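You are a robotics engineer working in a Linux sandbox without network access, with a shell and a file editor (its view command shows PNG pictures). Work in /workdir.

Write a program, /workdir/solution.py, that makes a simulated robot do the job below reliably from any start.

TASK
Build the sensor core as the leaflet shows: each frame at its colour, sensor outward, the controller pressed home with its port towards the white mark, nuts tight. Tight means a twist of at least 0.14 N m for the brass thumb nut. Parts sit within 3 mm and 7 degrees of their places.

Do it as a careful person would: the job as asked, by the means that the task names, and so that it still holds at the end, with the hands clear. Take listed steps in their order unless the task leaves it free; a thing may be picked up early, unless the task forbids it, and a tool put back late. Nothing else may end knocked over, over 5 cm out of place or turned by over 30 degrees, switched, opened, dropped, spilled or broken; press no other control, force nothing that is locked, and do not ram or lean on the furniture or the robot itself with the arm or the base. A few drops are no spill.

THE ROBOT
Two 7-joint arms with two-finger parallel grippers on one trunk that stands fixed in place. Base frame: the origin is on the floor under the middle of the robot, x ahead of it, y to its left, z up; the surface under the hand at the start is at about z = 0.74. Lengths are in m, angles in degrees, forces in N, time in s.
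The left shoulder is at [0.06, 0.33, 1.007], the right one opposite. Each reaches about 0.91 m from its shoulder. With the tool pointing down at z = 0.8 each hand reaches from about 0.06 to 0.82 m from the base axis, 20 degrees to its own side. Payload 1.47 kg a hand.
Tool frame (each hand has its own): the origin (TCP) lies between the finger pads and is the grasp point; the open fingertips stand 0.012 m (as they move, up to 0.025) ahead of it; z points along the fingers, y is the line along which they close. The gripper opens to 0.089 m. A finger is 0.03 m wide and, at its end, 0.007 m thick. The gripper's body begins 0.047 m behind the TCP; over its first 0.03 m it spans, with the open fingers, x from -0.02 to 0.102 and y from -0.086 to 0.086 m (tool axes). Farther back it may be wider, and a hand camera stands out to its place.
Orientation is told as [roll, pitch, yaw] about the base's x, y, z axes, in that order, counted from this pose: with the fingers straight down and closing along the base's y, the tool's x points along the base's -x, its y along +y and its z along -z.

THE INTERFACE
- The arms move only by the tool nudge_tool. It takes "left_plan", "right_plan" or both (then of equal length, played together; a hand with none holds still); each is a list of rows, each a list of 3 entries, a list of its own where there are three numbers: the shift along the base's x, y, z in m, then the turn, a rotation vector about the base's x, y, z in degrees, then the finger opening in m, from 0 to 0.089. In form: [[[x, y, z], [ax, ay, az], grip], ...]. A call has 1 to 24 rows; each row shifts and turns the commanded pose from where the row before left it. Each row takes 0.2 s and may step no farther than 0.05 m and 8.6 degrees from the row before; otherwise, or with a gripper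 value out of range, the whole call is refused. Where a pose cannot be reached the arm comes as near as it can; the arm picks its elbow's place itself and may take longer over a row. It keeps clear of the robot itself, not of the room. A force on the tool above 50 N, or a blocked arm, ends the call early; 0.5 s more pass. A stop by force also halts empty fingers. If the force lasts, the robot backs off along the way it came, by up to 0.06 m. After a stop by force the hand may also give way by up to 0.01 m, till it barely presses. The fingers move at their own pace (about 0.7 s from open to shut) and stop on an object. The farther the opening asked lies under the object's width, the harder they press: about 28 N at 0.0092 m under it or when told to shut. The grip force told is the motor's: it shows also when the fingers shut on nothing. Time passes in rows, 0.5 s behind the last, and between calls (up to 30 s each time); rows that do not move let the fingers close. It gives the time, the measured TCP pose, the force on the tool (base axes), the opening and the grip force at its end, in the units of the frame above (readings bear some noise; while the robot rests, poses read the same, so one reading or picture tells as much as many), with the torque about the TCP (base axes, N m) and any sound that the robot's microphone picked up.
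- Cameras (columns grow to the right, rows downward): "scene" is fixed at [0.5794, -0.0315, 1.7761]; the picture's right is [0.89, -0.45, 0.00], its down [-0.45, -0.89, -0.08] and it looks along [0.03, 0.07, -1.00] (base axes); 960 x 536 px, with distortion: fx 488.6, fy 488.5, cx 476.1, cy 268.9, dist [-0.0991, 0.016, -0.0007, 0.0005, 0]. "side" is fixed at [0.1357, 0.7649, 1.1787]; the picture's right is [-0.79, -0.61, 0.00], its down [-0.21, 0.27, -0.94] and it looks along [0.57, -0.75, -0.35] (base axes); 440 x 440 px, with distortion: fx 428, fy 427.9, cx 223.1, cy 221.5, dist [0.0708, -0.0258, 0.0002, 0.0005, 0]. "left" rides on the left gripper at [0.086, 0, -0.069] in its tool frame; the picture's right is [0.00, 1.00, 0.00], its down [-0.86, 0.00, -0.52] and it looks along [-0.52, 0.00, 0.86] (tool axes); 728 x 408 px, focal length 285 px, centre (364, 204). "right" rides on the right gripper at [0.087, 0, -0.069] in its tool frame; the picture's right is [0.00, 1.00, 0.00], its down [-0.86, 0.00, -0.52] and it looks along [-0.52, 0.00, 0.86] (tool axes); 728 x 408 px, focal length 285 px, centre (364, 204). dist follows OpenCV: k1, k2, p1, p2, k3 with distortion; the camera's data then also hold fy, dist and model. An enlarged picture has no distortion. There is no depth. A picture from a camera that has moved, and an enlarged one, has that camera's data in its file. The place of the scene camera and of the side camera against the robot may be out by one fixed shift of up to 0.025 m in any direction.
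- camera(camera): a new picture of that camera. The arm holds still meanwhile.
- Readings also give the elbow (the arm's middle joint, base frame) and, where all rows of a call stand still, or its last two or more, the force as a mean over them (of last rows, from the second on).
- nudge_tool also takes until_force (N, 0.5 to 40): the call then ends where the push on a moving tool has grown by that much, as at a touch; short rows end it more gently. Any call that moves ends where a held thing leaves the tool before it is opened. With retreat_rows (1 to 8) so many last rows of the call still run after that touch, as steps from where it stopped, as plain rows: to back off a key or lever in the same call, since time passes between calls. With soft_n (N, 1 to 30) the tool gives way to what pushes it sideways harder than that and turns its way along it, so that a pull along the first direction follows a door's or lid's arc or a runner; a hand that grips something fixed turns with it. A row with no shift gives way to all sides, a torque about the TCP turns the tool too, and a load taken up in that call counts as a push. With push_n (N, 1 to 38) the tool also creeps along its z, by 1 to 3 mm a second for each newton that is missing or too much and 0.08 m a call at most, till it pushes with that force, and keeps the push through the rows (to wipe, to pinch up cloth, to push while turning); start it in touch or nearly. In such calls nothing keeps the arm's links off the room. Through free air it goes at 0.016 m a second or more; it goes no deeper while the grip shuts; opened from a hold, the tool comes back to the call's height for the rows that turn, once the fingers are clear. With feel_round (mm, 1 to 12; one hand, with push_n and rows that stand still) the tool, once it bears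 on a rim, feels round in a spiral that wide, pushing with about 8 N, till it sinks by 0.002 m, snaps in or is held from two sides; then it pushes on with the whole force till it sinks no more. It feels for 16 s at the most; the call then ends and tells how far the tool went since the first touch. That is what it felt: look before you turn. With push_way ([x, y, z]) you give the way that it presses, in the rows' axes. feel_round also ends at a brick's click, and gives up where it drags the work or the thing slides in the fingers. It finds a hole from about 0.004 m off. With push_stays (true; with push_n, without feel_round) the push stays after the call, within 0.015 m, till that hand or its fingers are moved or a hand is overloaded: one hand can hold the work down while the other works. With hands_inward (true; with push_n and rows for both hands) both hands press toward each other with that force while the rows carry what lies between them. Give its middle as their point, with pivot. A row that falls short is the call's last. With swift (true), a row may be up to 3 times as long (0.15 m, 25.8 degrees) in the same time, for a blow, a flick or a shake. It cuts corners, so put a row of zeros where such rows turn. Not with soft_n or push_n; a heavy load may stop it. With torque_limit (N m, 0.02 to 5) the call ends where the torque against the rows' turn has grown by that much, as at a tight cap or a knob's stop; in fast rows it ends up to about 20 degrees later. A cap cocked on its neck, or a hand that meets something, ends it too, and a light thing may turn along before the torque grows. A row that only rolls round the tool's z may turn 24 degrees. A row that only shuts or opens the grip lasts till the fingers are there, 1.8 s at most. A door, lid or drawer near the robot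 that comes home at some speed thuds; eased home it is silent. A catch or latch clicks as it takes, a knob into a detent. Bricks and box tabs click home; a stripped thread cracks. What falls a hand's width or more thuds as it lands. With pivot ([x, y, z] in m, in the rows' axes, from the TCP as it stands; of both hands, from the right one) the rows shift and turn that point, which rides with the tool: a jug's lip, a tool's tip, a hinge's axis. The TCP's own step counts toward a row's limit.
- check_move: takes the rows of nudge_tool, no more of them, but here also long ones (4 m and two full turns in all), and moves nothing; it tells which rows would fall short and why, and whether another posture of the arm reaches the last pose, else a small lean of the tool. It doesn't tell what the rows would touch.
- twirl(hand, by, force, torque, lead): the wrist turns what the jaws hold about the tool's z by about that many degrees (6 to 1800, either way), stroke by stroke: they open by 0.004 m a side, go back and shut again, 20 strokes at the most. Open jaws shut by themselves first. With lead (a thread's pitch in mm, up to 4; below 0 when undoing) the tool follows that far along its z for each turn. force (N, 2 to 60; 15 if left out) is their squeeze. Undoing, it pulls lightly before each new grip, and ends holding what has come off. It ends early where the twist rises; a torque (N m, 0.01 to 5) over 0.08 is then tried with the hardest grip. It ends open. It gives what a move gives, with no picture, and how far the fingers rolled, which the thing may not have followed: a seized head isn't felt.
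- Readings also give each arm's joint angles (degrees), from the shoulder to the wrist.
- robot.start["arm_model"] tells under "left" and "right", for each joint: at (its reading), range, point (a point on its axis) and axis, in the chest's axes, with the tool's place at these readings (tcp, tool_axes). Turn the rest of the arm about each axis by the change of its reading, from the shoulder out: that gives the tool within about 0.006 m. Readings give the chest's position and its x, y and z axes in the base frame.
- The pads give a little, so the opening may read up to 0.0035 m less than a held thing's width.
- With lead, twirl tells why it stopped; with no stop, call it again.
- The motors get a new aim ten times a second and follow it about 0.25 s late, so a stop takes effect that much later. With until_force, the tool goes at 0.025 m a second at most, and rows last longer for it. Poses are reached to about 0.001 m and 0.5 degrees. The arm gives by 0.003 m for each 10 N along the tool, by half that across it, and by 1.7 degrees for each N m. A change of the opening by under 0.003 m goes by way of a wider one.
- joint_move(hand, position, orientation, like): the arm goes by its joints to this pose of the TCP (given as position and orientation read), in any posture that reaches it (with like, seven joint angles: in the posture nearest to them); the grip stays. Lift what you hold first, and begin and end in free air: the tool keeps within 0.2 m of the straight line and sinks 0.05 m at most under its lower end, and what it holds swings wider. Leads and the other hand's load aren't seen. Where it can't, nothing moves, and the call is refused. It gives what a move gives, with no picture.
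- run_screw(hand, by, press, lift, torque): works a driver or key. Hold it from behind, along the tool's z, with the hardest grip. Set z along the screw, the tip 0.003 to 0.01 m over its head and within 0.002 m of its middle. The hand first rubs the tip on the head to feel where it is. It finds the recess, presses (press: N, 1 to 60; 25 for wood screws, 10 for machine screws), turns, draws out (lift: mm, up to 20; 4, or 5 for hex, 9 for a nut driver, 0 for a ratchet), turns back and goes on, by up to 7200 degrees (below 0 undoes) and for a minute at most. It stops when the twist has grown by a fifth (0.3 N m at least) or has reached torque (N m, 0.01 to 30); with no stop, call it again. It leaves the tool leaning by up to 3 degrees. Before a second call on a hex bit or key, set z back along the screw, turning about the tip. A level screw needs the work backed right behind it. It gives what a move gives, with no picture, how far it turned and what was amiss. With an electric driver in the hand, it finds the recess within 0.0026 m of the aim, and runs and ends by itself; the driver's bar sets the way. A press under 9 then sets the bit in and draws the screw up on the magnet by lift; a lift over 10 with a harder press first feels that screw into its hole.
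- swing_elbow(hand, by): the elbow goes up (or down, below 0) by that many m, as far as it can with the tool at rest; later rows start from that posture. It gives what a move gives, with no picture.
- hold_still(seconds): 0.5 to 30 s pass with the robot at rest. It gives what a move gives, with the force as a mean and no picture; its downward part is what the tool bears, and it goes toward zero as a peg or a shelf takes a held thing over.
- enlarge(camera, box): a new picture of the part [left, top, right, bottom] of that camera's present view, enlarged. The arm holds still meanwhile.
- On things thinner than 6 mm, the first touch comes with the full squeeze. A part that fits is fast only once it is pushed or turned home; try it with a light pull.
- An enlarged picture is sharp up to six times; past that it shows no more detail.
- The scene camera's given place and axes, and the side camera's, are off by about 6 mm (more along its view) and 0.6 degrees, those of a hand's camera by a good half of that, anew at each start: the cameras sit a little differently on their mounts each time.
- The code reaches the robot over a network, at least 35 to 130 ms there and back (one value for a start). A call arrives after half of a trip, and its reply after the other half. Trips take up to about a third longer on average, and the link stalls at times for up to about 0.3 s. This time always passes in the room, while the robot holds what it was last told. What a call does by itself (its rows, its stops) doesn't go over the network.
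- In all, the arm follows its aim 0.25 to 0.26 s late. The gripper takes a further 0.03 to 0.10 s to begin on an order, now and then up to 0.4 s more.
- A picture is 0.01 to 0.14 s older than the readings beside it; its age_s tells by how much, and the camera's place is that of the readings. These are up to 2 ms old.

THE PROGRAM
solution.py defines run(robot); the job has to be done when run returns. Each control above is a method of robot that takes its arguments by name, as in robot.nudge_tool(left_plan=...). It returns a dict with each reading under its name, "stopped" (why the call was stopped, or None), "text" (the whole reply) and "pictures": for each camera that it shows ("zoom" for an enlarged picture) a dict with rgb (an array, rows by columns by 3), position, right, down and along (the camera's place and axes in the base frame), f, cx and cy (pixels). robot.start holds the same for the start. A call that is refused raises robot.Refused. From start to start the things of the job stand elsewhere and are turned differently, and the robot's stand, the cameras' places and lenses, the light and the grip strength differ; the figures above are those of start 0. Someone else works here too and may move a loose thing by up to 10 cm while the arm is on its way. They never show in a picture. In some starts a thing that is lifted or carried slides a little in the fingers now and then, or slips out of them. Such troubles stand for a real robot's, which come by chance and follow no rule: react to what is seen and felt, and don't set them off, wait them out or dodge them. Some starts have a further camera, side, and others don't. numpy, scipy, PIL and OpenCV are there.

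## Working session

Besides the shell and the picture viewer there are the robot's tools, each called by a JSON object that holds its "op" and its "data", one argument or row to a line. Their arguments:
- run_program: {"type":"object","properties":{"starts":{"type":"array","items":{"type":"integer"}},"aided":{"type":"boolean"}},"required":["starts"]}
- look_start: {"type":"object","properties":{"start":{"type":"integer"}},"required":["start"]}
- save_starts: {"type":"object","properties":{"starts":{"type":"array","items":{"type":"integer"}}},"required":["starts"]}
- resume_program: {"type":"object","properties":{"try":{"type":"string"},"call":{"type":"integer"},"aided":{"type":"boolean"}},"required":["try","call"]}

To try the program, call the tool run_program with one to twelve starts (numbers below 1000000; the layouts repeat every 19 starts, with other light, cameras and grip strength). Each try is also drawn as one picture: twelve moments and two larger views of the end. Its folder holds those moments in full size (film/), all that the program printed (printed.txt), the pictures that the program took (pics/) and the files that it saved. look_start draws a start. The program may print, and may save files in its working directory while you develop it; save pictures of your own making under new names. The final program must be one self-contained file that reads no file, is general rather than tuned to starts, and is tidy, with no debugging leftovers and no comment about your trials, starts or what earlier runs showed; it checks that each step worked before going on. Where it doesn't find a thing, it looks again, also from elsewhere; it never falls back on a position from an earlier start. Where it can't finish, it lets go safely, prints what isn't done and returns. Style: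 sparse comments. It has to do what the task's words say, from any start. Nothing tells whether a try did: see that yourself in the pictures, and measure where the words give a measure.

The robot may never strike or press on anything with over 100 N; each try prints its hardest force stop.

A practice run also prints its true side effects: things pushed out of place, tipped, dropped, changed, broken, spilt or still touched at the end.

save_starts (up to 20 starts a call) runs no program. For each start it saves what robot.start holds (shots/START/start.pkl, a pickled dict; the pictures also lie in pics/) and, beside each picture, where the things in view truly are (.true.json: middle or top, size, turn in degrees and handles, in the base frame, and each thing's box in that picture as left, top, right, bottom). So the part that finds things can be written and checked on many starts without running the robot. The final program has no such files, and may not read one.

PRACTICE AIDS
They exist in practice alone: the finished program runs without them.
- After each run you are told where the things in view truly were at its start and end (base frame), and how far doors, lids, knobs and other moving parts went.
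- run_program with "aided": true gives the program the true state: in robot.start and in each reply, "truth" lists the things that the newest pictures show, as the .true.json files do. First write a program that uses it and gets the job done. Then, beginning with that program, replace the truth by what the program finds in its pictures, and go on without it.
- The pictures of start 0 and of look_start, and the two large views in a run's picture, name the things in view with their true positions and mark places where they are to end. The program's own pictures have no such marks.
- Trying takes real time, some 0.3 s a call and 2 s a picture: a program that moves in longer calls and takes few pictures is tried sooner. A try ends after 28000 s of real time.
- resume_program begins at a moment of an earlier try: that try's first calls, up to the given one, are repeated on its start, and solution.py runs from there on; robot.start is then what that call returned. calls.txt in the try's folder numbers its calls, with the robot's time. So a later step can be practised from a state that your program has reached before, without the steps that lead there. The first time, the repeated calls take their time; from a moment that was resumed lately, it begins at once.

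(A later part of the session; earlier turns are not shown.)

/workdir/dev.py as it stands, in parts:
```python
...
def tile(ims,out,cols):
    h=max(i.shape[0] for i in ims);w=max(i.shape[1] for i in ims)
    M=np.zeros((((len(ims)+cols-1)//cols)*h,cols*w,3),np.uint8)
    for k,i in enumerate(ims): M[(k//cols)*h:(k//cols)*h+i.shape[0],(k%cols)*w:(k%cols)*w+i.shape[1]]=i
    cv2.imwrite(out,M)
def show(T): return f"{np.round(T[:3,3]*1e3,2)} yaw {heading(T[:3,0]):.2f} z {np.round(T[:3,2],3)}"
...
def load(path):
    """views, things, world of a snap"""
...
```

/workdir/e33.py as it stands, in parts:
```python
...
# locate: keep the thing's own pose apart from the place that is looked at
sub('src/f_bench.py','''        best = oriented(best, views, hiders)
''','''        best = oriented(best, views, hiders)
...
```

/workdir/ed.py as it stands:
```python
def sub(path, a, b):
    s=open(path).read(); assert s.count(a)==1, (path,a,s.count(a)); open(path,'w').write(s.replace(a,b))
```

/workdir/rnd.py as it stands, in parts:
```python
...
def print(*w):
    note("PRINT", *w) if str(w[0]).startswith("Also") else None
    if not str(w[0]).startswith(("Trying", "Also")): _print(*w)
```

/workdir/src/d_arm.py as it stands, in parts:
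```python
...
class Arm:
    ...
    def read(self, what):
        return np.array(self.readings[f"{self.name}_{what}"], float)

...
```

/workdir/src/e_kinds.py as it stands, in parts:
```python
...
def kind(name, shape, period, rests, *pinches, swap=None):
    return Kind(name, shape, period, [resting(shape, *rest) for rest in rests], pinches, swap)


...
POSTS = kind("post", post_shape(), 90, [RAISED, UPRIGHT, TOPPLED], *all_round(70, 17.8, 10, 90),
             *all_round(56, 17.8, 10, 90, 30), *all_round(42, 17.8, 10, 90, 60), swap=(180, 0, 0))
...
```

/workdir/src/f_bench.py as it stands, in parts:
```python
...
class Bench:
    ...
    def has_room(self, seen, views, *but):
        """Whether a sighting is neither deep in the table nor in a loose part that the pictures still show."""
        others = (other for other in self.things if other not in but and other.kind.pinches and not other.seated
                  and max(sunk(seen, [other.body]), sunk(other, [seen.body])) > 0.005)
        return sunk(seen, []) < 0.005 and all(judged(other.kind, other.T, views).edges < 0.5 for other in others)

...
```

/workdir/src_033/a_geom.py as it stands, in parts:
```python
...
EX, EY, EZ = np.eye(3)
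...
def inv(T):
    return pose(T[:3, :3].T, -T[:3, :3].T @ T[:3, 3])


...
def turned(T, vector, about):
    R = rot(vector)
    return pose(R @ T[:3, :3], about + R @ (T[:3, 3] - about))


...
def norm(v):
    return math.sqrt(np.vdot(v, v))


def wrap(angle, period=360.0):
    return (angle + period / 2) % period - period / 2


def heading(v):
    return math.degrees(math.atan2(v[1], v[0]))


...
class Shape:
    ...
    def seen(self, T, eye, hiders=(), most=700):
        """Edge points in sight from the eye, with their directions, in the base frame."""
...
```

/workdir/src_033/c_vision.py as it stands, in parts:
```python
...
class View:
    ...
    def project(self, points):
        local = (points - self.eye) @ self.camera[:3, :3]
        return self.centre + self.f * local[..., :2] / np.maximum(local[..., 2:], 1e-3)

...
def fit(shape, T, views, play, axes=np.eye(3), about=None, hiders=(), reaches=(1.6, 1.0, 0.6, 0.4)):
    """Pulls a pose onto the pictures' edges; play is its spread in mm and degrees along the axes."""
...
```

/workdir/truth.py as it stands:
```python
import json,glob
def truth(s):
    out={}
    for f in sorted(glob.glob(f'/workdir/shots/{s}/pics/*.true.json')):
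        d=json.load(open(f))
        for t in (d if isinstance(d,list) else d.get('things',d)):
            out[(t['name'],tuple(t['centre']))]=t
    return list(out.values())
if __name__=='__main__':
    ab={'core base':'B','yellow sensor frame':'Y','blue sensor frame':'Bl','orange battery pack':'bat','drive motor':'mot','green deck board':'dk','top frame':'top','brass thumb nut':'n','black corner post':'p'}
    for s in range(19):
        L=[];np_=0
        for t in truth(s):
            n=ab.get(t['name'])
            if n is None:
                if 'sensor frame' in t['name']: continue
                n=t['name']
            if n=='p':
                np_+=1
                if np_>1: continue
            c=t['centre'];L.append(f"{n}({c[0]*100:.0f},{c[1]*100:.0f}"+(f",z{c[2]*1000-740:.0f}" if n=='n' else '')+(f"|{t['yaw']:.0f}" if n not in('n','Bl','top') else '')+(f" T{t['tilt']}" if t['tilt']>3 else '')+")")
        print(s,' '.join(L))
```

```bash
cd /workdir && cp -r src src_040 && cat > e34.py <<'EOF'
from ed import sub
sub('src/f_bench.py', '''        """Whether a sighting is neither deep in the table nor in a loose part that the pictures still show."""
''', '''        """Whether a sighting is no built-in part, nor deep in the table or a loose part that the pictures still show."""
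        if any(other.seated and other.kind is seen.kind and norm(other.middle - seen.middle) < 0.016
               for other in self.things):
            return False
''')
EOF
python3 e34.py && cat > t64.py <<'EOF'
exec(open('dev.py').read())
import sys
for run in sys.argv[1:]:
    print(run)
    for p in sorted(glob.glob(f'runs/{run}/k*_confirm.pkl'))[4:]:
        views,things,world=load(p)
        core=things[1].T;out=[]
        for t in world:
            if t.kind is POSTS and t.seated:
                hid=[o.body for o in world if o is not t and norm(o.middle-t.middle)<.2]
                s,T=fit(POSTS.shape,t.T,views,(1,1,1,1,1,8),hiders=hid)
                out.append(f"{wrap(heading((inv(core)@T)[:3,0]),90):5.1f}({s:.2f})")
        print(' ',things[0].kind.name.ljust(13),*out)
EOF
python3 t64.py 040_start0 040_start7 040_start18
```

```text
040_start0
  controller   
  post         
  post           -1.1(0.77)
  post            1.4(0.79)  -0.2(0.73)
  post            0.8(0.78)  -1.0(0.77)  -0.8(0.77)
  blue frame      0.3(0.82)   2.9(0.73)   1.3(0.69)   0.6(0.75)
  green frame     0.2(0.71)   1.3(0.75)   1.1(0.72)   0.7(0.75)
  red frame      -0.9(0.68)   0.6(0.65)   0.8(0.70)   1.9(0.70)
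  yellow frame   -5.1(0.70)   0.4(0.75)  -1.8(0.75)   3.9(0.71)
  top frame      -5.7(0.69)  -1.2(0.79)  -3.8(0.53)   2.7(0.68)
040_start7
  controller   
  post         
  post            1.3(0.74)
  post           -1.9(0.75)  -0.6(0.77)
  post           -0.1(0.74)  -0.4(0.81)  -1.9(0.67)
  blue frame     -0.2(0.76)   0.6(0.79)  -1.8(0.58)   1.0(0.80)
  green frame     2.7(0.66)   1.5(0.69)  -2.0(0.73)  -0.2(0.75)
  red frame       3.3(0.77)   0.9(0.71)  -1.0(0.61)   0.1(0.69)
  yellow frame    3.4(0.68)   0.8(0.75)   0.5(0.66)  -2.8(0.55)
  top frame       0.7(0.78)   3.0(0.51)  -0.1(0.61)   1.5(0.69)
  green frame     2.0(0.77)  -0.7(0.61)   2.4(0.54)   0.9(0.75)
  green frame     3.3(0.68)   0.1(0.66)  -1.2(0.77)  -2.5(0.42)
040_start18
  controller   
  post         
  post           -1.2(0.70)
  post           -0.0(0.81)   0.7(0.72)
  post           -0.8(0.78)  -0.2(0.76)  -0.3(0.78)
  blue frame      0.2(0.80)  -1.0(0.73)   2.8(0.70)  -0.1(0.73)
  green frame    -2.8(0.71)   0.0(0.67)   1.9(0.80)  -0.3(0.76)
  red frame      -2.5(0.77)  -0.3(0.68)  -2.9(0.63)  -5.6(0.64)
  yellow frame   -0.3(0.70)   0.1(0.76)   0.2(0.67)   4.8(0.64)
  top frame       6.5(0.81)  -3.0(0.57)  -0.9(0.72)   0.0(0.74)
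```

```bash
cd /workdir && ./mk final && cp solution.py final_041.py && grep -c "" solution.py && grep -n "note(\|snap(\|keep(\|dbg" solution.py; cat > t65.py <<'EOF'
exec(open('dev.py').read())
import sys
allv=[]
for run in sorted(glob.glob('runs/0[234]*_start*')):
    ps=sorted(glob.glob(f'{run}/k*_confirm.pkl'))
    if len(ps)<13: continue
    try: views,things,world=load(ps[-1])
    except Exception as e: continue
    core=things[1].T;out=[]
    for t in world:
        if t.kind is POSTS and t.seated:
            hid=[o.body for o in world if o is not t and norm(o.middle-t.middle)<.2]
            s,T=fit(POSTS.shape,t.T,views,(1,1,1,1,1,8),hiders=hid)
            y=wrap(heading((inv(core)@T)[:3,0]),90)
            out.append(f"{y:5.1f}({s:.2f})");allv.append(abs(y))
    print(run,things[0].kind.name.ljust(10),*out,flush=True)
print(np.histogram(allv,np.arange(0,10.5,1))[0],np.sort(allv)[-10:])
EOF
nohup python3 t65.py > t65.txt 2>&1 &
```

```text
unused []
2538
```

{"op": "run_program", "data": {
  "starts": [55,56,57,58,60,61,62,63,64,65,67,68]
}}

```text
start 55: the program ran to its end; ended at 2214 s after 1230 calls; force stops 0; side effects: none; picture: runs/041_start55/film.png
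truly, at the start (base frame, m): core base middle [0.511, 0.117, 0.793], turned -147.0 degrees; yellow sensor frame middle [0.535, 0.368, 0.786], turned 0.0 degrees; red sensor frame middle [0.535, 0.324, 0.786], turned 0.0 degrees; green sensor frame middle [0.535, 0.28, 0.786], turned 0.0 degrees; blue sensor frame middle [0.535, 0.236, 0.786], turned 0.0 degrees; black corner post middle [0.57, -0.089, 0.79], turned -92.0 degrees; black corner post middle [0.569, -0.137, 0.79], turned -92.0 degrees; black corner post middle [0.567, -0.184, 0.79], turned -92.0 degrees; black corner post middle [0.566, -0.232, 0.79], turned -92.0 degrees; orange battery pack middle [0.708, -0.058, 0.748], turned 90.0 degrees; drive motor middle [0.462, 0.431, 0.753], turned -114.0 degrees; green deck board middle [0.682, -0.166, 0.755], turned -116.0 degrees; top frame middle [0.664, 0.359, 0.755], turned -86.0 degrees; brass thumb nut middle [0.538, 0.0, 0.746], turned 62.0 degrees; brass thumb nut middle [0.379, -0.044, 0.746], turned -124.0 degrees; brass thumb nut middle [0.387, -0.147, 0.746], turned -129.0 degrees
truly, at the end (base frame, m): core base middle [0.508, 0.088, 0.793], turned -149.0 degrees; yellow sensor frame middle [0.465, 0.063, 0.79], turned -59.0 degrees; red sensor frame middle [0.483, 0.131, 0.79], turned -150.0 degrees; green sensor frame middle [0.533, 0.046, 0.79], turned 31.0 degrees; blue sensor frame middle [0.551, 0.113, 0.79], turned 121.0 degrees; black corner post middle [0.492, 0.024, 0.79], turned -59.0 degrees; black corner post middle [0.573, 0.072, 0.79], turned -149.0 degrees; black corner post middle [0.525, 0.152, 0.79], turned -146.0 degrees; black corner post middle [0.444, 0.105, 0.79], turned -150.0 degrees; orange battery pack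 middle [0.499, 0.104, 0.756], turned -149.0 degrees; drive motor middle [0.518, 0.072, 0.761], turned -149.0 degrees; green deck board middle [0.508, 0.088, 0.785], turned -150.0 degrees; top frame middle [0.509, 0.088, 0.847], turned 121.0 degrees; brass thumb nut middle [0.444, 0.105, 0.841], turned 47.0 degrees; brass thumb nut middle [0.525, 0.153, 0.841], turned 122.0 degrees; brass thumb nut middle [0.573, 0.072, 0.841], turned -146.0 degrees
Trying again: the fingers did not close on the battery.
Trying again: the nut is not tight.
The sensor core is built.

start 56: the program ran to its end; ended at 2012 s after 1109 calls; force stops 0; side effects: none; picture: runs/041_start56/film.png
truly, at the start (base frame, m): core base middle [0.496, 0.027, 0.793], turned -55.0 degrees; yellow sensor frame middle [0.465, 0.351, 0.786], turned 3.0 degrees; red sensor frame middle [0.467, 0.307, 0.786], turned 3.0 degrees; green sensor frame middle [0.469, 0.263, 0.786], turned 3.0 degrees; blue sensor frame middle [0.472, 0.219, 0.786], turned 3.0 degrees; black corner post middle [0.56, -0.124, 0.79], turned -89.0 degrees; black corner post middle [0.561, -0.172, 0.79], turned -89.0 degrees; black corner post middle [0.562, -0.22, 0.79], turned -89.0 degrees; black corner post middle [0.564, -0.268, 0.79], turned -89.0 degrees; orange battery pack middle [0.707, -0.053, 0.748], turned -32.0 degrees; drive motor middle [0.573, 0.172, 0.753], turned -153.0 degrees; green deck board middle [0.714, -0.242, 0.755], turned -91.0 degrees; top frame middle [0.64, 0.317, 0.755], turned -70.0 degrees; brass thumb nut middle [0.488, -0.122, 0.754], turned -175.0 degrees; brass thumb nut middle [0.314, -0.069, 0.746], turned 133.0 degrees; brass thumb nut middle [0.324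, -0.217, 0.746], turned 90.0 degrees
truly, at the end (base frame, m): core base middle [0.494, 0.029, 0.793], turned -54.0 degrees; yellow sensor frame middle [0.524, -0.011, 0.79], turned 36.0 degrees; red sensor frame middle [0.454, 0.0, 0.79], turned -54.0 degrees; green sensor frame middle [0.535, 0.058, 0.79], turned 126.0 degrees; blue sensor frame middle [0.466, 0.07, 0.79], turned -143.0 degrees; black corner post middle [0.56, 0.019, 0.79], turned -144.0 degrees; black corner post middle [0.505, 0.095, 0.79], turned -144.0 degrees; black corner post middle [0.429, 0.039, 0.79], turned -144.0 degrees; black corner post middle [0.484, -0.036, 0.79], turned -53.0 degrees; orange battery pack middle [0.479, 0.018, 0.756], turned -54.0 degrees; drive motor middle [0.51, 0.041, 0.761], turned -54.0 degrees; green deck board middle [0.495, 0.029, 0.785], turned -54.0 degrees; top frame middle [0.494, 0.029, 0.847], turned 126.0 degrees; brass thumb nut middle [0.505, 0.095, 0.841], turned 71.0 degrees; brass thumb nut middle [0.484, -0.037, 0.841], turned 20.0 degrees; brass thumb nut middle [0.429, 0.04, 0.841], turned 69.0 degrees
The sensor core is built.

start 57: the program ran to its end; ended at 2621 s after 1441 calls; force stops 0; side effects: none; picture: runs/041_start57/film.png
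truly, at the start (base frame, m): core base middle [0.623, 0.12, 0.793], turned -177.0 degrees; yellow sensor frame middle [0.586, 0.371, 0.786], turned 11.0 degrees; red sensor frame middle [0.594, 0.328, 0.786], turned 11.0 degrees; green sensor frame middle [0.603, 0.285, 0.786], turned 11.0 degrees; blue sensor frame middle [0.611, 0.241, 0.786], turned 11.0 degrees; black corner post middle [0.661, -0.103, 0.79], turned -90.0 degrees; black corner post middle [0.661, -0.151, 0.79], turned -90.0 degrees; black corner post middle [0.661, -0.199, 0.79], turned -90.0 degrees; black corner post middle [0.661, -0.247, 0.79], turned -90.0 degrees; orange battery pack middle [0.654, -0.01, 0.748], turned -163.0 degrees; drive motor middle [0.766, 0.435, 0.753], turned 158.0 degrees; green deck board middle [0.772, -0.171, 0.755], turned -90.0 degrees; top frame middle [0.778, 0.292, 0.755], turned 82.0 degrees; brass thumb nut middle [0.422, -0.032, 0.746], turned 149.0 degrees; brass thumb nut middle [0.469, -0.079, 0.746], turned -30.0 degrees; brass thumb nut middle [0.578, -0.23, 0.75], turned 151.0 degrees
truly, at the end (base frame, m): core base middle [0.509, 0.08, 0.793], turned -178.0 degrees; yellow sensor frame middle [0.46, 0.079, 0.79], turned -88.0 degrees; red sensor frame middle [0.507, 0.13, 0.79], turned -178.0 degrees; green sensor frame middle [0.511, 0.031, 0.79], turned 2.0 degrees; blue sensor frame middle [0.559, 0.082, 0.79], turned 92.0 degrees; black corner post middle [0.464, 0.032, 0.79], turned 91.0 degrees; black corner post middle [0.558, 0.035, 0.79], turned 0.0 degrees; black corner post middle [0.554, 0.129, 0.79], turned -178.0 degrees; black corner post middle [0.46, 0.126, 0.79], turned 92.0 degrees; orange battery pack middle [0.509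, 0.099, 0.756], turned -178.0 degrees; drive motor middle [0.51, 0.06, 0.761], turned 2.0 degrees; green deck board middle [0.509, 0.08, 0.785], turned -178.0 degrees; top frame middle [0.509, 0.08, 0.847], turned 92.0 degrees; brass thumb nut middle [0.557, 0.035, 0.841], turned 169.0 degrees; brass thumb nut middle [0.463, 0.031, 0.841], turned 109.0 degrees; brass thumb nut middle [0.46, 0.125, 0.841], turned -115.0 degrees
Trying again: the deck slipped out of the fingers.
Trying again: the post slipped out of the fingers.
Trying again: the yellow frame slipped out of the fingers.
Trying again: the nut slipped out of the fingers.
Trying again: the nut slipped out of the fingers.
Trying again: the nut slipped out of the fingers.
The sensor core is built.

start 58: the program ran to its end; ended at 2112 s after 1179 calls; force stops 0; side effects: none; picture: runs/041_start58/film.png
truly, at the start (base frame, m): core base middle [0.59, -0.11, 0.793], turned -79.0 degrees; yellow sensor frame middle [0.422, 0.211, 0.786], turned 26.0 degrees; red sensor frame middle [0.442, 0.172, 0.786], turned 26.0 degrees; green sensor frame middle [0.461, 0.132, 0.786], turned 26.0 degrees; blue sensor frame middle [0.481, 0.093, 0.786], turned 26.0 degrees; black corner post middle [0.46, -0.167, 0.79], turned -98.0 degrees; black corner post middle [0.453, -0.215, 0.79], turned -98.0 degrees; black corner post middle [0.447, -0.262, 0.79], turned -98.0 degrees; black corner post middle [0.44, -0.31, 0.79], turned -98.0 degrees; orange battery pack middle [0.422, -0.02, 0.748], turned 81.0 degrees; drive motor middle [0.618, 0.012, 0.753], turned -180.0 degrees; green deck board middle [0.704, -0.345, 0.755], turned -94.0 degrees; top frame middle [0.62, 0.199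, 0.755], turned 85.0 degrees; brass thumb nut middle [0.408, -0.16, 0.754], turned -98.0 degrees; brass thumb nut middle [0.611, -0.218, 0.746], turned -55.0 degrees; brass thumb nut middle [0.395, -0.255, 0.754], turned -98.0 degrees
truly, at the end (base frame, m): core base middle [0.54, -0.062, 0.793], turned -126.0 degrees; yellow sensor frame middle [0.512, -0.102, 0.79], turned -35.0 degrees; red sensor frame middle [0.5, -0.033, 0.79], turned -125.0 degrees; green sensor frame middle [0.581, -0.09, 0.79], turned 54.0 degrees; blue sensor frame middle [0.569, -0.021, 0.79], turned 145.0 degrees; black corner post middle [0.551, -0.127, 0.79], turned -34.0 degrees; black corner post middle [0.606, -0.051, 0.79], turned -37.0 degrees; black corner post middle [0.529, 0.004, 0.79], turned -37.0 degrees; black corner post middle [0.475, -0.072, 0.79], turned -129.0 degrees; orange battery pack middle [0.525, -0.051, 0.756], turned -126.0 degrees; drive motor middle [0.557, -0.073, 0.761], turned 54.0 degrees; green deck board middle [0.54, -0.061, 0.785], turned -126.0 degrees; top frame middle [0.541, -0.062, 0.847], turned 54.0 degrees; brass thumb nut middle [0.551, -0.127, 0.841], turned 140.0 degrees; brass thumb nut middle [0.475, -0.072, 0.841], turned -70.0 degrees; brass thumb nut middle [0.53, 0.004, 0.841], turned -133.0 degrees
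The sensor core is built.

start 60: the program ran to its end; ended at 2219 s after 1232 calls; force stops 0; side effects: none; picture: runs/041_start60/film.png
truly, at the start (base frame, m): core base middle [0.423, 0.124, 0.793], turned -79.0 degrees; yellow sensor frame middle [0.512, 0.404, 0.786], turned -2.0 degrees; red sensor frame middle [0.51, 0.36, 0.786], turned -2.0 degrees; green sensor frame middle [0.508, 0.316, 0.786], turned -2.0 degrees; blue sensor frame middle [0.507, 0.272, 0.786], turned -2.0 degrees; black corner post middle [0.581, -0.089, 0.79], turned -93.0 degrees; black corner post middle [0.578, -0.137, 0.79], turned -93.0 degrees; black corner post middle [0.576, -0.185, 0.79], turned -93.0 degrees; black corner post middle [0.574, -0.233, 0.79], turned -93.0 degrees; orange battery pack middle [0.481, -0.004, 0.748], turned -117.0 degrees; drive motor middle [0.557, 0.072, 0.753], turned -57.0 degrees; green deck board middle [0.732, -0.13, 0.755], turned -86.0 degrees; top frame middle [0.64, 0.347, 0.755], turned -91.0 degrees; brass thumb nut middle [0.421, -0.112, 0.746], turned -81.0 degrees; brass thumb nut middle [0.357, -0.077, 0.746], turned 173.0 degrees; brass thumb nut middle [0.416, -0.329, 0.746], turned -73.0 degrees
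truly, at the end (base frame, m): core base middle [0.423, 0.127, 0.793], turned -80.0 degrees; yellow sensor frame middle [0.432, 0.078, 0.79], turned 10.0 degrees; red sensor frame middle [0.375, 0.12, 0.79], turned -81.0 degrees; green sensor frame middle [0.472, 0.135, 0.79], turned 99.0 degrees; blue sensor frame middle [0.415, 0.176, 0.79], turned -170.0 degrees; black corner post middle [0.478, 0.088, 0.79], turned -81.0 degrees; black corner post middle [0.462, 0.182, 0.79], turned -80.0 degrees; black corner post middle [0.37, 0.166, 0.79], turned 100.0 degrees; black corner post middle [0.385, 0.073, 0.79], turned -82.0 degrees; orange battery pack middle [0.405, 0.123, 0.756], turned -80.0 degrees; drive motor middle [0.442, 0.13, 0.761], turned -80.0 degrees; green deck board middle [0.423, 0.127, 0.785], turned -80.0 degrees; top frame middle [0.424, 0.127, 0.847], turned 10.0 degrees; brass thumb nut middle [0.462, 0.181, 0.841], turned 153.0 degrees; brass thumb nut middle [0.478, 0.089, 0.841], turned 78.0 degrees; brass thumb nut middle [0.369, 0.166, 0.841], turned 134.0 degrees
Trying again: the controller slipped out of the fingers.
Trying again: the controller slipped out of the fingers.
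The sensor core is built.

start 61: the program ran to its end; ended at 2103 s after 1184 calls; force stops 0; side effects: none; picture: runs/041_start61/film.png
truly, at the start (base frame, m): core base middle [0.484, 0.067, 0.793], turned -154.0 degrees; yellow sensor frame middle [0.585, 0.352, 0.786], turned -28.0 degrees; red sensor frame middle [0.565, 0.313, 0.786], turned -28.0 degrees; green sensor frame middle [0.544, 0.274, 0.786], turned -28.0 degrees; blue sensor frame middle [0.523, 0.235, 0.786], turned -28.0 degrees; black corner post middle [0.619, -0.077, 0.79], turned -89.0 degrees; black corner post middle [0.621, -0.125, 0.79], turned -89.0 degrees; black corner post middle [0.622, -0.173, 0.79], turned -89.0 degrees; black corner post middle [0.623, -0.221, 0.79], turned -89.0 degrees; orange battery pack middle [0.697, -0.28, 0.748], turned -177.0 degrees; drive motor middle [0.695, 0.213, 0.753], turned 177.0 degrees; green deck board middle [0.756, -0.1, 0.755], turned -62.0 degrees; top frame middle [0.724, 0.31, 0.755], turned -96.0 degrees; brass thumb nut middle [0.413, -0.105, 0.746], turned -119.0 degrees; brass thumb nut middle [0.471, -0.196, 0.746], turned -129.0 degrees; brass thumb nut middle [0.539, -0.184, 0.75], turned 34.0 degrees
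truly, at the end (base frame, m): core base middle [0.482, 0.063, 0.793], turned -156.0 degrees; yellow sensor frame middle [0.436, 0.042, 0.79], turned -66.0 degrees; red sensor frame middle [0.462, 0.108, 0.79], turned -156.0 degrees; green sensor frame middle [0.502, 0.018, 0.79], turned 24.0 degrees; blue sensor frame middle [0.527, 0.083, 0.79], turned 113.0 degrees; black corner post middle [0.458, 0.001, 0.79], turned -156.0 degrees; black corner post middle [0.543, 0.039, 0.79], turned -154.0 degrees; black corner post middle [0.506, 0.125, 0.79], turned -153.0 degrees; black corner post middle [0.42, 0.087, 0.79], turned -157.0 degrees; orange battery pack middle [0.474, 0.081, 0.756], turned -156.0 degrees; drive motor middle [0.49, 0.046, 0.761], turned 24.0 degrees; green deck board middle [0.482, 0.063, 0.785], turned -156.0 degrees; top frame middle [0.482, 0.063, 0.847], turned 114.0 degrees; brass thumb nut middle [0.505, 0.125, 0.841], turned -92.0 degrees; brass thumb nut middle [0.544, 0.039, 0.841], turned -13.0 degrees; brass thumb nut middle [0.42, 0.087, 0.841], turned -69.0 degrees
Trying again: the post slipped out of the fingers.
The sensor core is built.

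start 62: the program ran to its end; ended at 2064 s after 1152 calls; force stops 0; side effects: none; picture: runs/041_start62/film.png
truly, at the start (base frame, m): core base middle [0.408, 0.136, 0.793], turned 65.0 degrees; yellow sensor frame middle [0.451, 0.419, 0.786], turned 21.0 degrees; red sensor frame middle [0.466, 0.378, 0.786], turned 21.0 degrees; green sensor frame middle [0.482, 0.337, 0.786], turned 21.0 degrees; blue sensor frame middle [0.497, 0.296, 0.786], turned 21.0 degrees; black corner post middle [0.527, -0.068, 0.79], turned -96.0 degrees; black corner post middle [0.522, -0.116, 0.79], turned -96.0 degrees; black corner post middle [0.517, -0.164, 0.79], turned -96.0 degrees; black corner post middle [0.511, -0.211, 0.79], turned -96.0 degrees; orange battery pack middle [0.698, -0.026, 0.748], turned 131.0 degrees; drive motor middle [0.737, 0.21, 0.753], turned 159.0 degrees; green deck board middle [0.681, -0.143, 0.755], turned -115.0 degrees; top frame middle [0.669, 0.361, 0.755], turned 7.0 degrees; brass thumb nut middle [0.707, 0.149, 0.746], turned -18.0 degrees; brass thumb nut middle [0.539, 0.002, 0.746], turned -46.0 degrees; brass thumb nut middle [0.462, -0.084, 0.754], turned -53.0 degrees
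truly, at the end (base frame, m): core base middle [0.413, 0.14, 0.793], turned 35.0 degrees; yellow sensor frame middle [0.453, 0.168, 0.79], turned 125.0 degrees; red sensor frame middle [0.441, 0.1, 0.79], turned 34.0 degrees; green sensor frame middle [0.385, 0.18, 0.79], turned -145.0 degrees; blue sensor frame middle [0.372, 0.111, 0.79], turned -55.0 degrees; black corner post middle [0.425, 0.206, 0.79], turned -55.0 degrees; black corner post middle [0.347, 0.152, 0.79], turned -146.0 degrees; black corner post middle [0.401, 0.075, 0.79], turned -141.0 degrees; black corner post middle [0.478, 0.128, 0.79], turned -145.0 degrees; orange battery pack middle [0.424, 0.125, 0.756], turned 35.0 degrees; drive motor middle [0.402, 0.155, 0.761], turned 34.0 degrees; green deck board middle [0.413, 0.139, 0.785], turned 35.0 degrees; top frame middle [0.412, 0.139, 0.847], turned 35.0 degrees; brass thumb nut middle [0.401, 0.074, 0.841], turned -94.0 degrees; brass thumb nut middle [0.478, 0.128, 0.841], turned 9.0 degrees; brass thumb nut middle [0.347, 0.151, 0.841], turned -80.0 degrees
The sensor core is built.

start 63: the program ran to its end; ended at 2156 s after 1164 calls; force stops 0; side effects: none; picture: runs/041_start63/film.png
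truly, at the start (base frame, m): core base middle [0.616, -0.027, 0.793], turned 97.0 degrees; yellow sensor frame middle [0.435, 0.25, 0.786], turned 35.0 degrees; red sensor frame middle [0.46, 0.214, 0.786], turned 35.0 degrees; green sensor frame middle [0.486, 0.177, 0.786], turned 35.0 degrees; blue sensor frame middle [0.511, 0.141, 0.786], turned 35.0 degrees; black corner post middle [0.631, -0.232, 0.79], turned -93.0 degrees; black corner post middle [0.629, -0.279, 0.79], turned -93.0 degrees; black corner post middle [0.626, -0.327, 0.79], turned -93.0 degrees; black corner post middle [0.624, -0.375, 0.79], turned -93.0 degrees; orange battery pack middle [0.415, -0.008, 0.748], turned 156.0 degrees; drive motor middle [0.655, 0.273, 0.753], turned 161.0 degrees; green deck board middle [0.757, -0.283, 0.755], turned -59.0 degrees; top frame middle [0.729, 0.147, 0.755], turned -94.0 degrees; brass thumb nut middle [0.573, -0.138, 0.746], turned 98.0 degrees; brass thumb nut middle [0.4, -0.16, 0.746], turned 117.0 degrees; brass thumb nut middle [0.574, -0.325, 0.754], turned -93.0 degrees
truly, at the end (base frame, m): core base middle [0.57, 0.0, 0.793], turned 97.0 degrees; yellow sensor frame middle [0.564, 0.049, 0.79], turned -173.0 degrees; red sensor frame middle [0.619, 0.006, 0.79], turned 97.0 degrees; green sensor frame middle [0.521, -0.007, 0.79], turned -83.0 degrees; blue sensor frame middle [0.576, -0.049, 0.79], turned 7.0 degrees; black corner post middle [0.517, 0.04, 0.79], turned -170.0 degrees; black corner post middle [0.529, -0.053, 0.79], turned -83.0 degrees; black corner post middle [0.622, -0.041, 0.79], turned -83.0 degrees; black corner post middle [0.611, 0.052, 0.79], turned -83.0 degrees; orange battery pack middle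 [0.589, 0.002, 0.756], turned 97.0 degrees; drive motor middle [0.551, -0.003, 0.761], turned -83.0 degrees; green deck board middle [0.57, 0.0, 0.785], turned 97.0 degrees; top frame middle [0.57, -0.001, 0.847], turned -173.0 degrees; brass thumb nut middle [0.61, 0.052, 0.841], turned -135.0 degrees; brass thumb nut middle [0.529, -0.053, 0.841], turned -160.0 degrees; brass thumb nut middle [0.622, -0.041, 0.841], turned 66.0 degrees
Trying again: the fingers did not close on the top frame.
The sensor core is built.

start 64: the program ran to its end; ended at 2060 s after 1164 calls; force stops 0; side effects: none; picture: runs/041_start64/film.png
truly, at the start (base frame, m): core base middle [0.686, 0.015, 0.793], turned -106.0 degrees; yellow sensor frame middle [0.554, 0.268, 0.786], turned 2.0 degrees; red sensor frame middle [0.555, 0.224, 0.786], turned 2.0 degrees; green sensor frame middle [0.556, 0.18, 0.786], turned 2.0 degrees; blue sensor frame middle [0.558, 0.136, 0.786], turned 2.0 degrees; black corner post middle [0.661, -0.203, 0.79], turned -90.0 degrees; black corner post middle [0.661, -0.251, 0.79], turned -90.0 degrees; black corner post middle [0.661, -0.299, 0.79], turned -90.0 degrees; black corner post middle [0.661, -0.347, 0.79], turned -90.0 degrees; orange battery pack middle [0.596, -0.46, 0.748], turned -93.0 degrees; drive motor middle [0.757, -0.17, 0.753], turned 83.0 degrees; green deck board middle [0.817, -0.283, 0.755], turned -68.0 degrees; top frame middle [0.735, 0.246, 0.755], turned -115.0 degrees; brass thumb nut middle [0.565, -0.114, 0.746], turned 7.0 degrees; brass thumb nut middle [0.479, -0.125, 0.746], turned 173.0 degrees; brass thumb nut middle [0.589, -0.258, 0.754], turned -109.0 degrees
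truly, at the end (base frame, m): core base middle [0.57, 0.0, 0.793], turned -107.0 degrees; yellow sensor frame middle [0.555, -0.048, 0.79], turned -17.0 degrees; red sensor frame middle [0.523, 0.015, 0.79], turned -108.0 degrees; green sensor frame middle [0.617, -0.015, 0.79], turned 72.0 degrees; blue sensor frame middle [0.585, 0.047, 0.79], turned 162.0 degrees; black corner post middle [0.601, -0.059, 0.79], turned -107.0 degrees; black corner post middle [0.629, 0.03, 0.79], turned -107.0 degrees; black corner post middle [0.54, 0.059, 0.79], turned -105.0 degrees; black corner post middle [0.511, -0.031, 0.79], turned -109.0 degrees; orange battery pack middle [0.552, 0.006, 0.756], turned -107.0 degrees; drive motor middle [0.589, -0.006, 0.761], turned 72.0 degrees; green deck board middle [0.57, 0.0, 0.785], turned -107.0 degrees; top frame middle [0.57, -0.001, 0.847], turned -107.0 degrees; brass thumb nut middle [0.539, 0.059, 0.841], turned 143.0 degrees; brass thumb nut middle [0.511, -0.031, 0.841], turned -38.0 degrees; brass thumb nut middle [0.629, 0.031, 0.841], turned -69.0 degrees
The sensor core is built.

start 65: the program ran to its end; ended at 2280 s after 1327 calls; force stops 0; side effects: none; picture: runs/041_start65/film.png
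truly, at the start (base frame, m): core base middle [0.445, 0.085, 0.793], turned 137.0 degrees; yellow sensor frame middle [0.452, 0.378, 0.786], turned -26.0 degrees; red sensor frame middle [0.433, 0.339, 0.786], turned -26.0 degrees; green sensor frame middle [0.413, 0.299, 0.786], turned -26.0 degrees; blue sensor frame middle [0.394, 0.26, 0.786], turned -26.0 degrees; black corner post middle [0.571, -0.045, 0.79], turned -86.0 degrees; black corner post middle [0.574, -0.092, 0.79], turned -86.0 degrees; black corner post middle [0.577, -0.14, 0.79], turned -86.0 degrees; black corner post middle [0.581, -0.188, 0.79], turned -86.0 degrees; orange battery pack middle [0.717, -0.033, 0.748], turned -39.0 degrees; drive motor middle [0.554, 0.51, 0.753], turned -77.0 degrees; green deck board middle [0.69, -0.138, 0.755], turned -64.0 degrees; top frame middle [0.652, 0.298, 0.755], turned -93.0 degrees; brass thumb nut middle [0.406, -0.115, 0.746], turned 28.0 degrees; brass thumb nut middle [0.392, -0.053, 0.746], turned -27.0 degrees; brass thumb nut middle [0.536, -0.136, 0.754], turned 162.0 degrees
truly, at the end (base frame, m): core base middle [0.441, 0.082, 0.793], turned 135.0 degrees; yellow sensor frame middle [0.407, 0.118, 0.79], turned -135.0 degrees; red sensor frame middle [0.476, 0.117, 0.79], turned 134.0 degrees; green sensor frame middle [0.406, 0.048, 0.79], turned -45.0 degrees; blue sensor frame middle [0.476, 0.047, 0.79], turned 45.0 degrees; black corner post middle [0.375, 0.082, 0.79], turned 133.0 degrees; black corner post middle [0.441, 0.016, 0.79], turned 44.0 degrees; black corner post middle [0.507, 0.082, 0.79], turned -133.0 degrees; black corner post middle [0.442, 0.149, 0.79], turned 45.0 degrees; orange battery pack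 middle [0.455, 0.096, 0.756], turned 135.0 degrees; drive motor middle [0.428, 0.069, 0.761], turned -46.0 degrees; green deck board middle [0.441, 0.082, 0.785], turned 135.0 degrees; top frame middle [0.441, 0.082, 0.847], turned -46.0 degrees; brass thumb nut middle [0.375, 0.083, 0.841], turned 175.0 degrees; brass thumb nut middle [0.441, 0.149, 0.841], turned 14.0 degrees; brass thumb nut middle [0.508, 0.082, 0.841], turned 133.0 degrees
Trying again: the battery slipped out of the fingers.
Trying again: the motor slipped out of the fingers.
Trying again: the controller slipped out of the fingers.
Trying again: the controller cannot be gripped where it lies.
Trying again: the controller cannot be gripped where it lies.
Trying again: the fingers did not close on the nut.
The sensor core is built.

start 67: the program ran to its end; ended at 2052 s after 1156 calls; force stops 0; side effects: none; picture: runs/041_start67/film.png
truly, at the start (base frame, m): core base middle [0.569, 0.068, 0.793], turned 176.0 degrees; yellow sensor frame middle [0.452, 0.384, 0.786], turned 9.0 degrees; red sensor frame middle [0.459, 0.341, 0.786], turned 9.0 degrees; green sensor frame middle [0.466, 0.297, 0.786], turned 9.0 degrees; blue sensor frame middle [0.473, 0.254, 0.786], turned 9.0 degrees; black corner post middle [0.586, -0.108, 0.79], turned -99.0 degrees; black corner post middle [0.579, -0.156, 0.79], turned -99.0 degrees; black corner post middle [0.571, -0.203, 0.79], turned -99.0 degrees; black corner post middle [0.564, -0.25, 0.79], turned -99.0 degrees; orange battery pack middle [0.752, -0.255, 0.748], turned 147.0 degrees; drive motor middle [0.445, 0.11, 0.753], turned -175.0 degrees; green deck board middle [0.695, -0.128, 0.755], turned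 -120.0 degrees; top frame middle [0.661, 0.262, 0.755], turned -46.0 degrees; brass thumb nut middle [0.415, -0.109, 0.746], turned 84.0 degrees; brass thumb nut middle [0.415, -0.05, 0.746], turned -73.0 degrees; brass thumb nut middle [0.52, -0.195, 0.754], turned -99.0 degrees
truly, at the end (base frame, m): core base middle [0.55, 0.046, 0.793], turned -140.0 degrees; yellow sensor frame middle [0.511, 0.015, 0.79], turned -51.0 degrees; red sensor frame middle [0.518, 0.085, 0.79], turned -141.0 degrees; green sensor frame middle [0.581, 0.008, 0.79], turned 39.0 degrees; blue sensor frame middle [0.587, 0.077, 0.79], turned 129.0 degrees; black corner post middle [0.543, -0.02, 0.79], turned -138.0 degrees; black corner post middle [0.616, 0.04, 0.79], turned -138.0 degrees; black corner post middle [0.556, 0.113, 0.79], turned -140.0 degrees; black corner post middle [0.483, 0.053, 0.79], turned -140.0 degrees; orange battery pack middle [0.538, 0.06, 0.756], turned -141.0 degrees; drive motor middle [0.562, 0.032, 0.761], turned 40.0 degrees; green deck board middle [0.55, 0.046, 0.785], turned -140.0 degrees; top frame middle [0.55, 0.046, 0.847], turned 130.0 degrees; brass thumb nut middle [0.556, 0.112, 0.841], turned 93.0 degrees; brass thumb nut middle [0.616, 0.04, 0.841], turned 134.0 degrees; brass thumb nut middle [0.483, 0.052, 0.841], turned -132.0 degrees
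The sensor core is built.

start 68: the program ran to its end; ended at 2050 s after 1159 calls; force stops 0; side effects: none; picture: runs/041_start68/film.png
truly, at the start (base frame, m): core base middle [0.424, 0.057, 0.793], turned -80.0 degrees; yellow sensor frame middle [0.521, 0.362, 0.786], turned -11.0 degrees; red sensor frame middle [0.513, 0.318, 0.786], turned -11.0 degrees; green sensor frame middle [0.504, 0.275, 0.786], turned -11.0 degrees; blue sensor frame middle [0.496, 0.232, 0.786], turned -11.0 degrees; black corner post middle [0.534, -0.149, 0.79], turned -111.0 degrees; black corner post middle [0.517, -0.194, 0.79], turned -111.0 degrees; black corner post middle [0.5, -0.238, 0.79], turned -111.0 degrees; black corner post middle [0.483, -0.283, 0.79], turned -111.0 degrees; orange battery pack middle [0.742, -0.209, 0.748], turned -101.0 degrees; drive motor middle [0.604, -0.026, 0.753], turned -169.0 degrees; green deck board middle [0.616, -0.24, 0.755], turned -109.0 degrees; top frame middle [0.694, 0.213, 0.755], turned 100.0 degrees; brass thumb nut middle [0.595, -0.122, 0.746], turned 178.0 degrees; brass thumb nut middle [0.471, -0.157, 0.754], turned -7.0 degrees; brass thumb nut middle [0.452, -0.22, 0.754], turned -111.0 degrees
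truly, at the end (base frame, m): core base middle [0.424, 0.058, 0.793], turned -81.0 degrees; yellow sensor frame middle [0.431, 0.009, 0.79], turned 9.0 degrees; red sensor frame middle [0.375, 0.05, 0.79], turned -80.0 degrees; green sensor frame middle [0.472, 0.066, 0.79], turned 99.0 degrees; blue sensor frame middle [0.416, 0.107, 0.79], turned -171.0 degrees; black corner post middle [0.477, 0.019, 0.79], turned -79.0 degrees; black corner post middle [0.462, 0.112, 0.79], turned -171.0 degrees; black corner post middle [0.369, 0.097, 0.79], turned -171.0 degrees; black corner post middle [0.385, 0.004, 0.79], turned 98.0 degrees; orange battery pack middle [0.405, 0.055, 0.756], turned -81.0 degrees; drive motor middle [0.442, 0.061, 0.761], turned -81.0 degrees; green deck board middle [0.424, 0.058, 0.785], turned -81.0 degrees; top frame middle [0.424, 0.057, 0.847], turned 9.0 degrees; brass thumb nut middle [0.385, 0.004, 0.841], turned -174.0 degrees; brass thumb nut middle [0.37, 0.097, 0.841], turned -30.0 degrees; brass thumb nut middle [0.462, 0.112, 0.841], turned -131.0 degrees
The sensor core is built.
```

```bash
cd /workdir && cmp solution.py final_041.py && echo same && tail -30 t65.txt; ls runs/041_start55 runs/041_start55/film; ls runs/041_start55/pics | wc -l; ls runs/041_start55/pics | tail -6; cat ims.py
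```

```text
same
runs/026_start49 nut          2.5(0.53)   2.2(0.78)   0.7(0.70)  -0.4(0.73)
runs/026_start50 nut          0.9(0.53)   4.7(0.78)   1.6(0.73)  -0.6(0.69)
runs/026_start52 nut          1.9(0.74)  -5.7(0.75)  -2.2(0.72)   1.3(0.72)
runs/026_start54 nut         -0.8(0.77)   1.1(0.77)  -0.1(0.74)  -1.0(0.78)
runs/026_start7 nut         -0.5(0.70)  -0.1(0.70)   0.6(0.78)  -0.3(0.75)
runs/033_start1 nut         -9.9(0.79)   5.8(0.75)   4.1(0.67)  -2.1(0.58)
runs/033_start10 nut         -1.0(0.68)   3.1(0.82)   3.8(0.48)   0.7(0.57)
runs/033_start12 yellow frame   0.7(0.78)  -0.8(0.83)   4.4(0.77)  -1.9(0.69)
runs/033_start13 nut         -1.6(0.50)  -1.3(0.76)  -2.9(0.68)  -4.7(0.71)
runs/033_start14 nut          1.5(0.53)  12.6(0.75)  -5.4(0.64)  -1.4(0.67)
runs/033_start15 nut         -1.5(0.62)  -1.4(0.71)   1.8(0.81)  -4.0(0.82)
runs/033_start2 nut         -3.0(0.69)  -0.1(0.66)  -8.6(0.79)   2.7(0.60)
runs/033_start3 nut          3.4(0.51)   3.7(0.80)   0.3(0.66)   0.9(0.77)
runs/033_start4 yellow frame   0.1(0.65)  -0.7(0.70)   2.1(0.70)  -1.3(0.69)
runs/033_start6 yellow frame  -0.0(0.67)  -4.8(0.73)   1.8(0.80)   5.5(0.66)
runs/033_start8 nut          1.3(0.72)  -2.8(0.43)   4.1(0.77)   0.3(0.77)
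runs/033_start9 yellow frame  -0.7(0.61)   1.1(0.68)  -3.9(0.61)  -2.9(0.65)
runs/040_start0 top frame   -5.7(0.69)  -1.2(0.79)  -3.8(0.53)   2.7(0.68)
runs/040_start11 top frame   -2.3(0.77)   2.7(0.68)  -3.9(0.68)  -4.0(0.72)
runs/040_start16 top frame   -2.2(0.60)  -4.7(0.72)  -0.1(0.73)   1.2(0.66)
runs/040_start17 top frame   -0.2(0.66)   5.1(0.79)  -0.0(0.55)  -5.9(0.75)
runs/040_start18 top frame    6.5(0.81)  -3.0(0.57)  -0.9(0.72)   0.0(0.74)
runs/040_start20 top frame    2.0(0.78)  -8.3(0.79)  -8.1(0.48)  -0.3(0.65)
runs/040_start21 top frame    8.3(0.80)   0.1(0.57)  -4.5(0.71)  -5.1(0.74)
runs/040_start22 top frame    0.3(0.78)   3.4(0.60)   2.0(0.69)  -1.0(0.77)
runs/040_start23 top frame   -2.0(0.71)   4.8(0.85)  -0.8(0.56)  -7.1(0.78)
runs/040_start28 top frame    0.1(0.44)  -2.2(0.74)   0.6(0.75)  -1.3(0.78)
runs/040_start5 yellow frame  -0.0(0.57)   4.5(0.71)   0.5(0.65)  -2.4(0.63)
runs/040_start7 green frame   3.3(0.68)   0.1(0.66)  -1.2(0.77)  -2.5(0.42)
[64 41 33 14 15 12  4  4  4  3] [ 7.837  8.08   8.265  8.309  8.616  9.539  9.877  9.908 11.715 12.577]
runs/041_start55:
calls.txt
film
film.png
pics
printed.txt
solution.py

runs/041_start55/film:
00_0s.png
01_59s.png
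02_107s.png
03_190s.png
04_304s.png
05_476s.png
06_732s.png
07_908s.png
08_1122s.png
09_1434s.png
10_1790s.png
11_2214s.png
526
961_zoom.json
961_zoom.png
964_zoom.json
964_zoom.png
968_zoom.json
968_zoom.png
import cv2, numpy as np, sys, glob
def L(p,h):
    im=cv2.imread(p); return cv2.resize(im,(int(im.shape[1]*h/im.shape[0]),h),interpolation=cv2.INTER_AREA)
h=int(sys.argv[1]); ims=[L(sorted(glob.glob('runs/'+p+'*.jpg'))[0],h) for p in sys.argv[2:]]
W=1300; rows=[[]]
for im in ims:
    if sum(i.shape[1] for i in rows[-1])+im.shape[1]>W: rows.append([])
    rows[-1].append(im)
rows=[np.hstack(r) for r in rows if r]; W=max(r.shape[1] for r in rows)
cv2.imwrite('v/a.jpg',np.vstack([np.pad(r,((0,0),(0,W-r.shape[1]),(0,0))) for r in rows]))
```

```bash
cd /workdir && grep -n -i "twirl\|torque" runs/041_start55/calls.txt | cut -c1-260 | head -70
```

```text
829:829 1118.0 s twirl
916:916 1293.2 s twirl
920:920 1351.7 s twirl
1002:1002 1511.2 s twirl
1006:1006 1571.8 s twirl
1009:1009 1615.0 s twirl
1088:1088 1787.7 s twirl
1092:1092 1849.4 s twirl
1096:1096 1886.5 s twirl
1181:1181 2054.3 s twirl
1185:1185 2115.6 s twirl
1189:1189 2153.1 s twirl
```

```bash
cd /workdir && cat > t66.py <<'EOF'
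exec(open('dev.py').read())
ims=[]
for run,k in (('033_start14',1),('033_start1',0),('040_start20',1),('040_start21',0)):
    views,things,world=load(sorted(glob.glob(f'runs/{run}/k*_confirm.pkl'))[-1])
    t=[t for t in world if t.kind is POSTS and t.seated][k]
    hid=[o.body for o in world if o is not t and norm(o.middle-t.middle)<.2]
    core=things[1].T
    y0=wrap(heading((inv(core)@t.T)[:3,0]),90)
    print(run,[f"{a}:{fit(POSTS.shape,turned(t.T,EZ*(a-y0),t.middle),views,(1,1,1,1,1,.01),hiders=hid)[0]:.2f}" for a in range(-12,13,3)])
    for v in views:
        U=v.project(t.corners);x0,y0=np.maximum(U.min(0)-25,0).astype(int);x1,y1=(U.max(0)+25).astype(int)
        im=(255*(v.rgb[y0:y1,x0:x1,::-1]/255.)**.5).astype(np.uint8);s=300/im.shape[0]
        ims.append(cv2.resize(im,None,fx=s,fy=s,interpolation=cv2.INTER_CUBIC)[:,:300])
tile(ims,'v/a.jpg',4)
EOF
python3 t66.py; python3 - <<'EOF'
import cv2,glob,numpy as np,re
ims=[]
for s in (55,56,57,58,60,61,62,63,64,65,67,68):
    ps=sorted(glob.glob(f'/workdir/runs/041_start{s}/pics/*_zoom.png'),key=lambda p:int(re.findall(r'(\d+)_zoom',p)[0]))
    im=cv2.imread(ps[-2]);h,w=im.shape[:2]
    im=im[:,w//2-int(h*.62):w//2+int(h*.62)]
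    im=cv2.resize((255*(im/255.)**.75).astype(np.uint8),(325,262),interpolation=cv2.INTER_AREA);cv2.putText(im,str(s),(4,18),0,.6,(0,255,255),2);ims.append(im)
cv2.imwrite('/workdir/v/b.jpg',np.vstack([np.hstack(ims[i:i+4]) for i in (0,4,8)]))
EOF
```

```text
033_start14 ['-12:0.70', '-9:0.63', '-6:0.57', '-3:0.58', '0:0.58', '3:0.58', '6:0.59', '9:0.69', '12:0.75']
033_start1 ['-12:0.78', '-9:0.78', '-6:0.73', '-3:0.66', '0:0.61', '3:0.58', '6:0.54', '9:0.61', '12:0.61']
040_start20 ['-12:0.77', '-9:0.78', '-6:0.78', '-3:0.74', '0:0.71', '3:0.74', '6:0.74', '9:0.66', '12:0.57']
040_start21 ['-12:0.60', '-9:0.63', '-6:0.62', '-3:0.66', '0:0.70', '3:0.74', '6:0.80', '9:0.82', '12:0.74']
```

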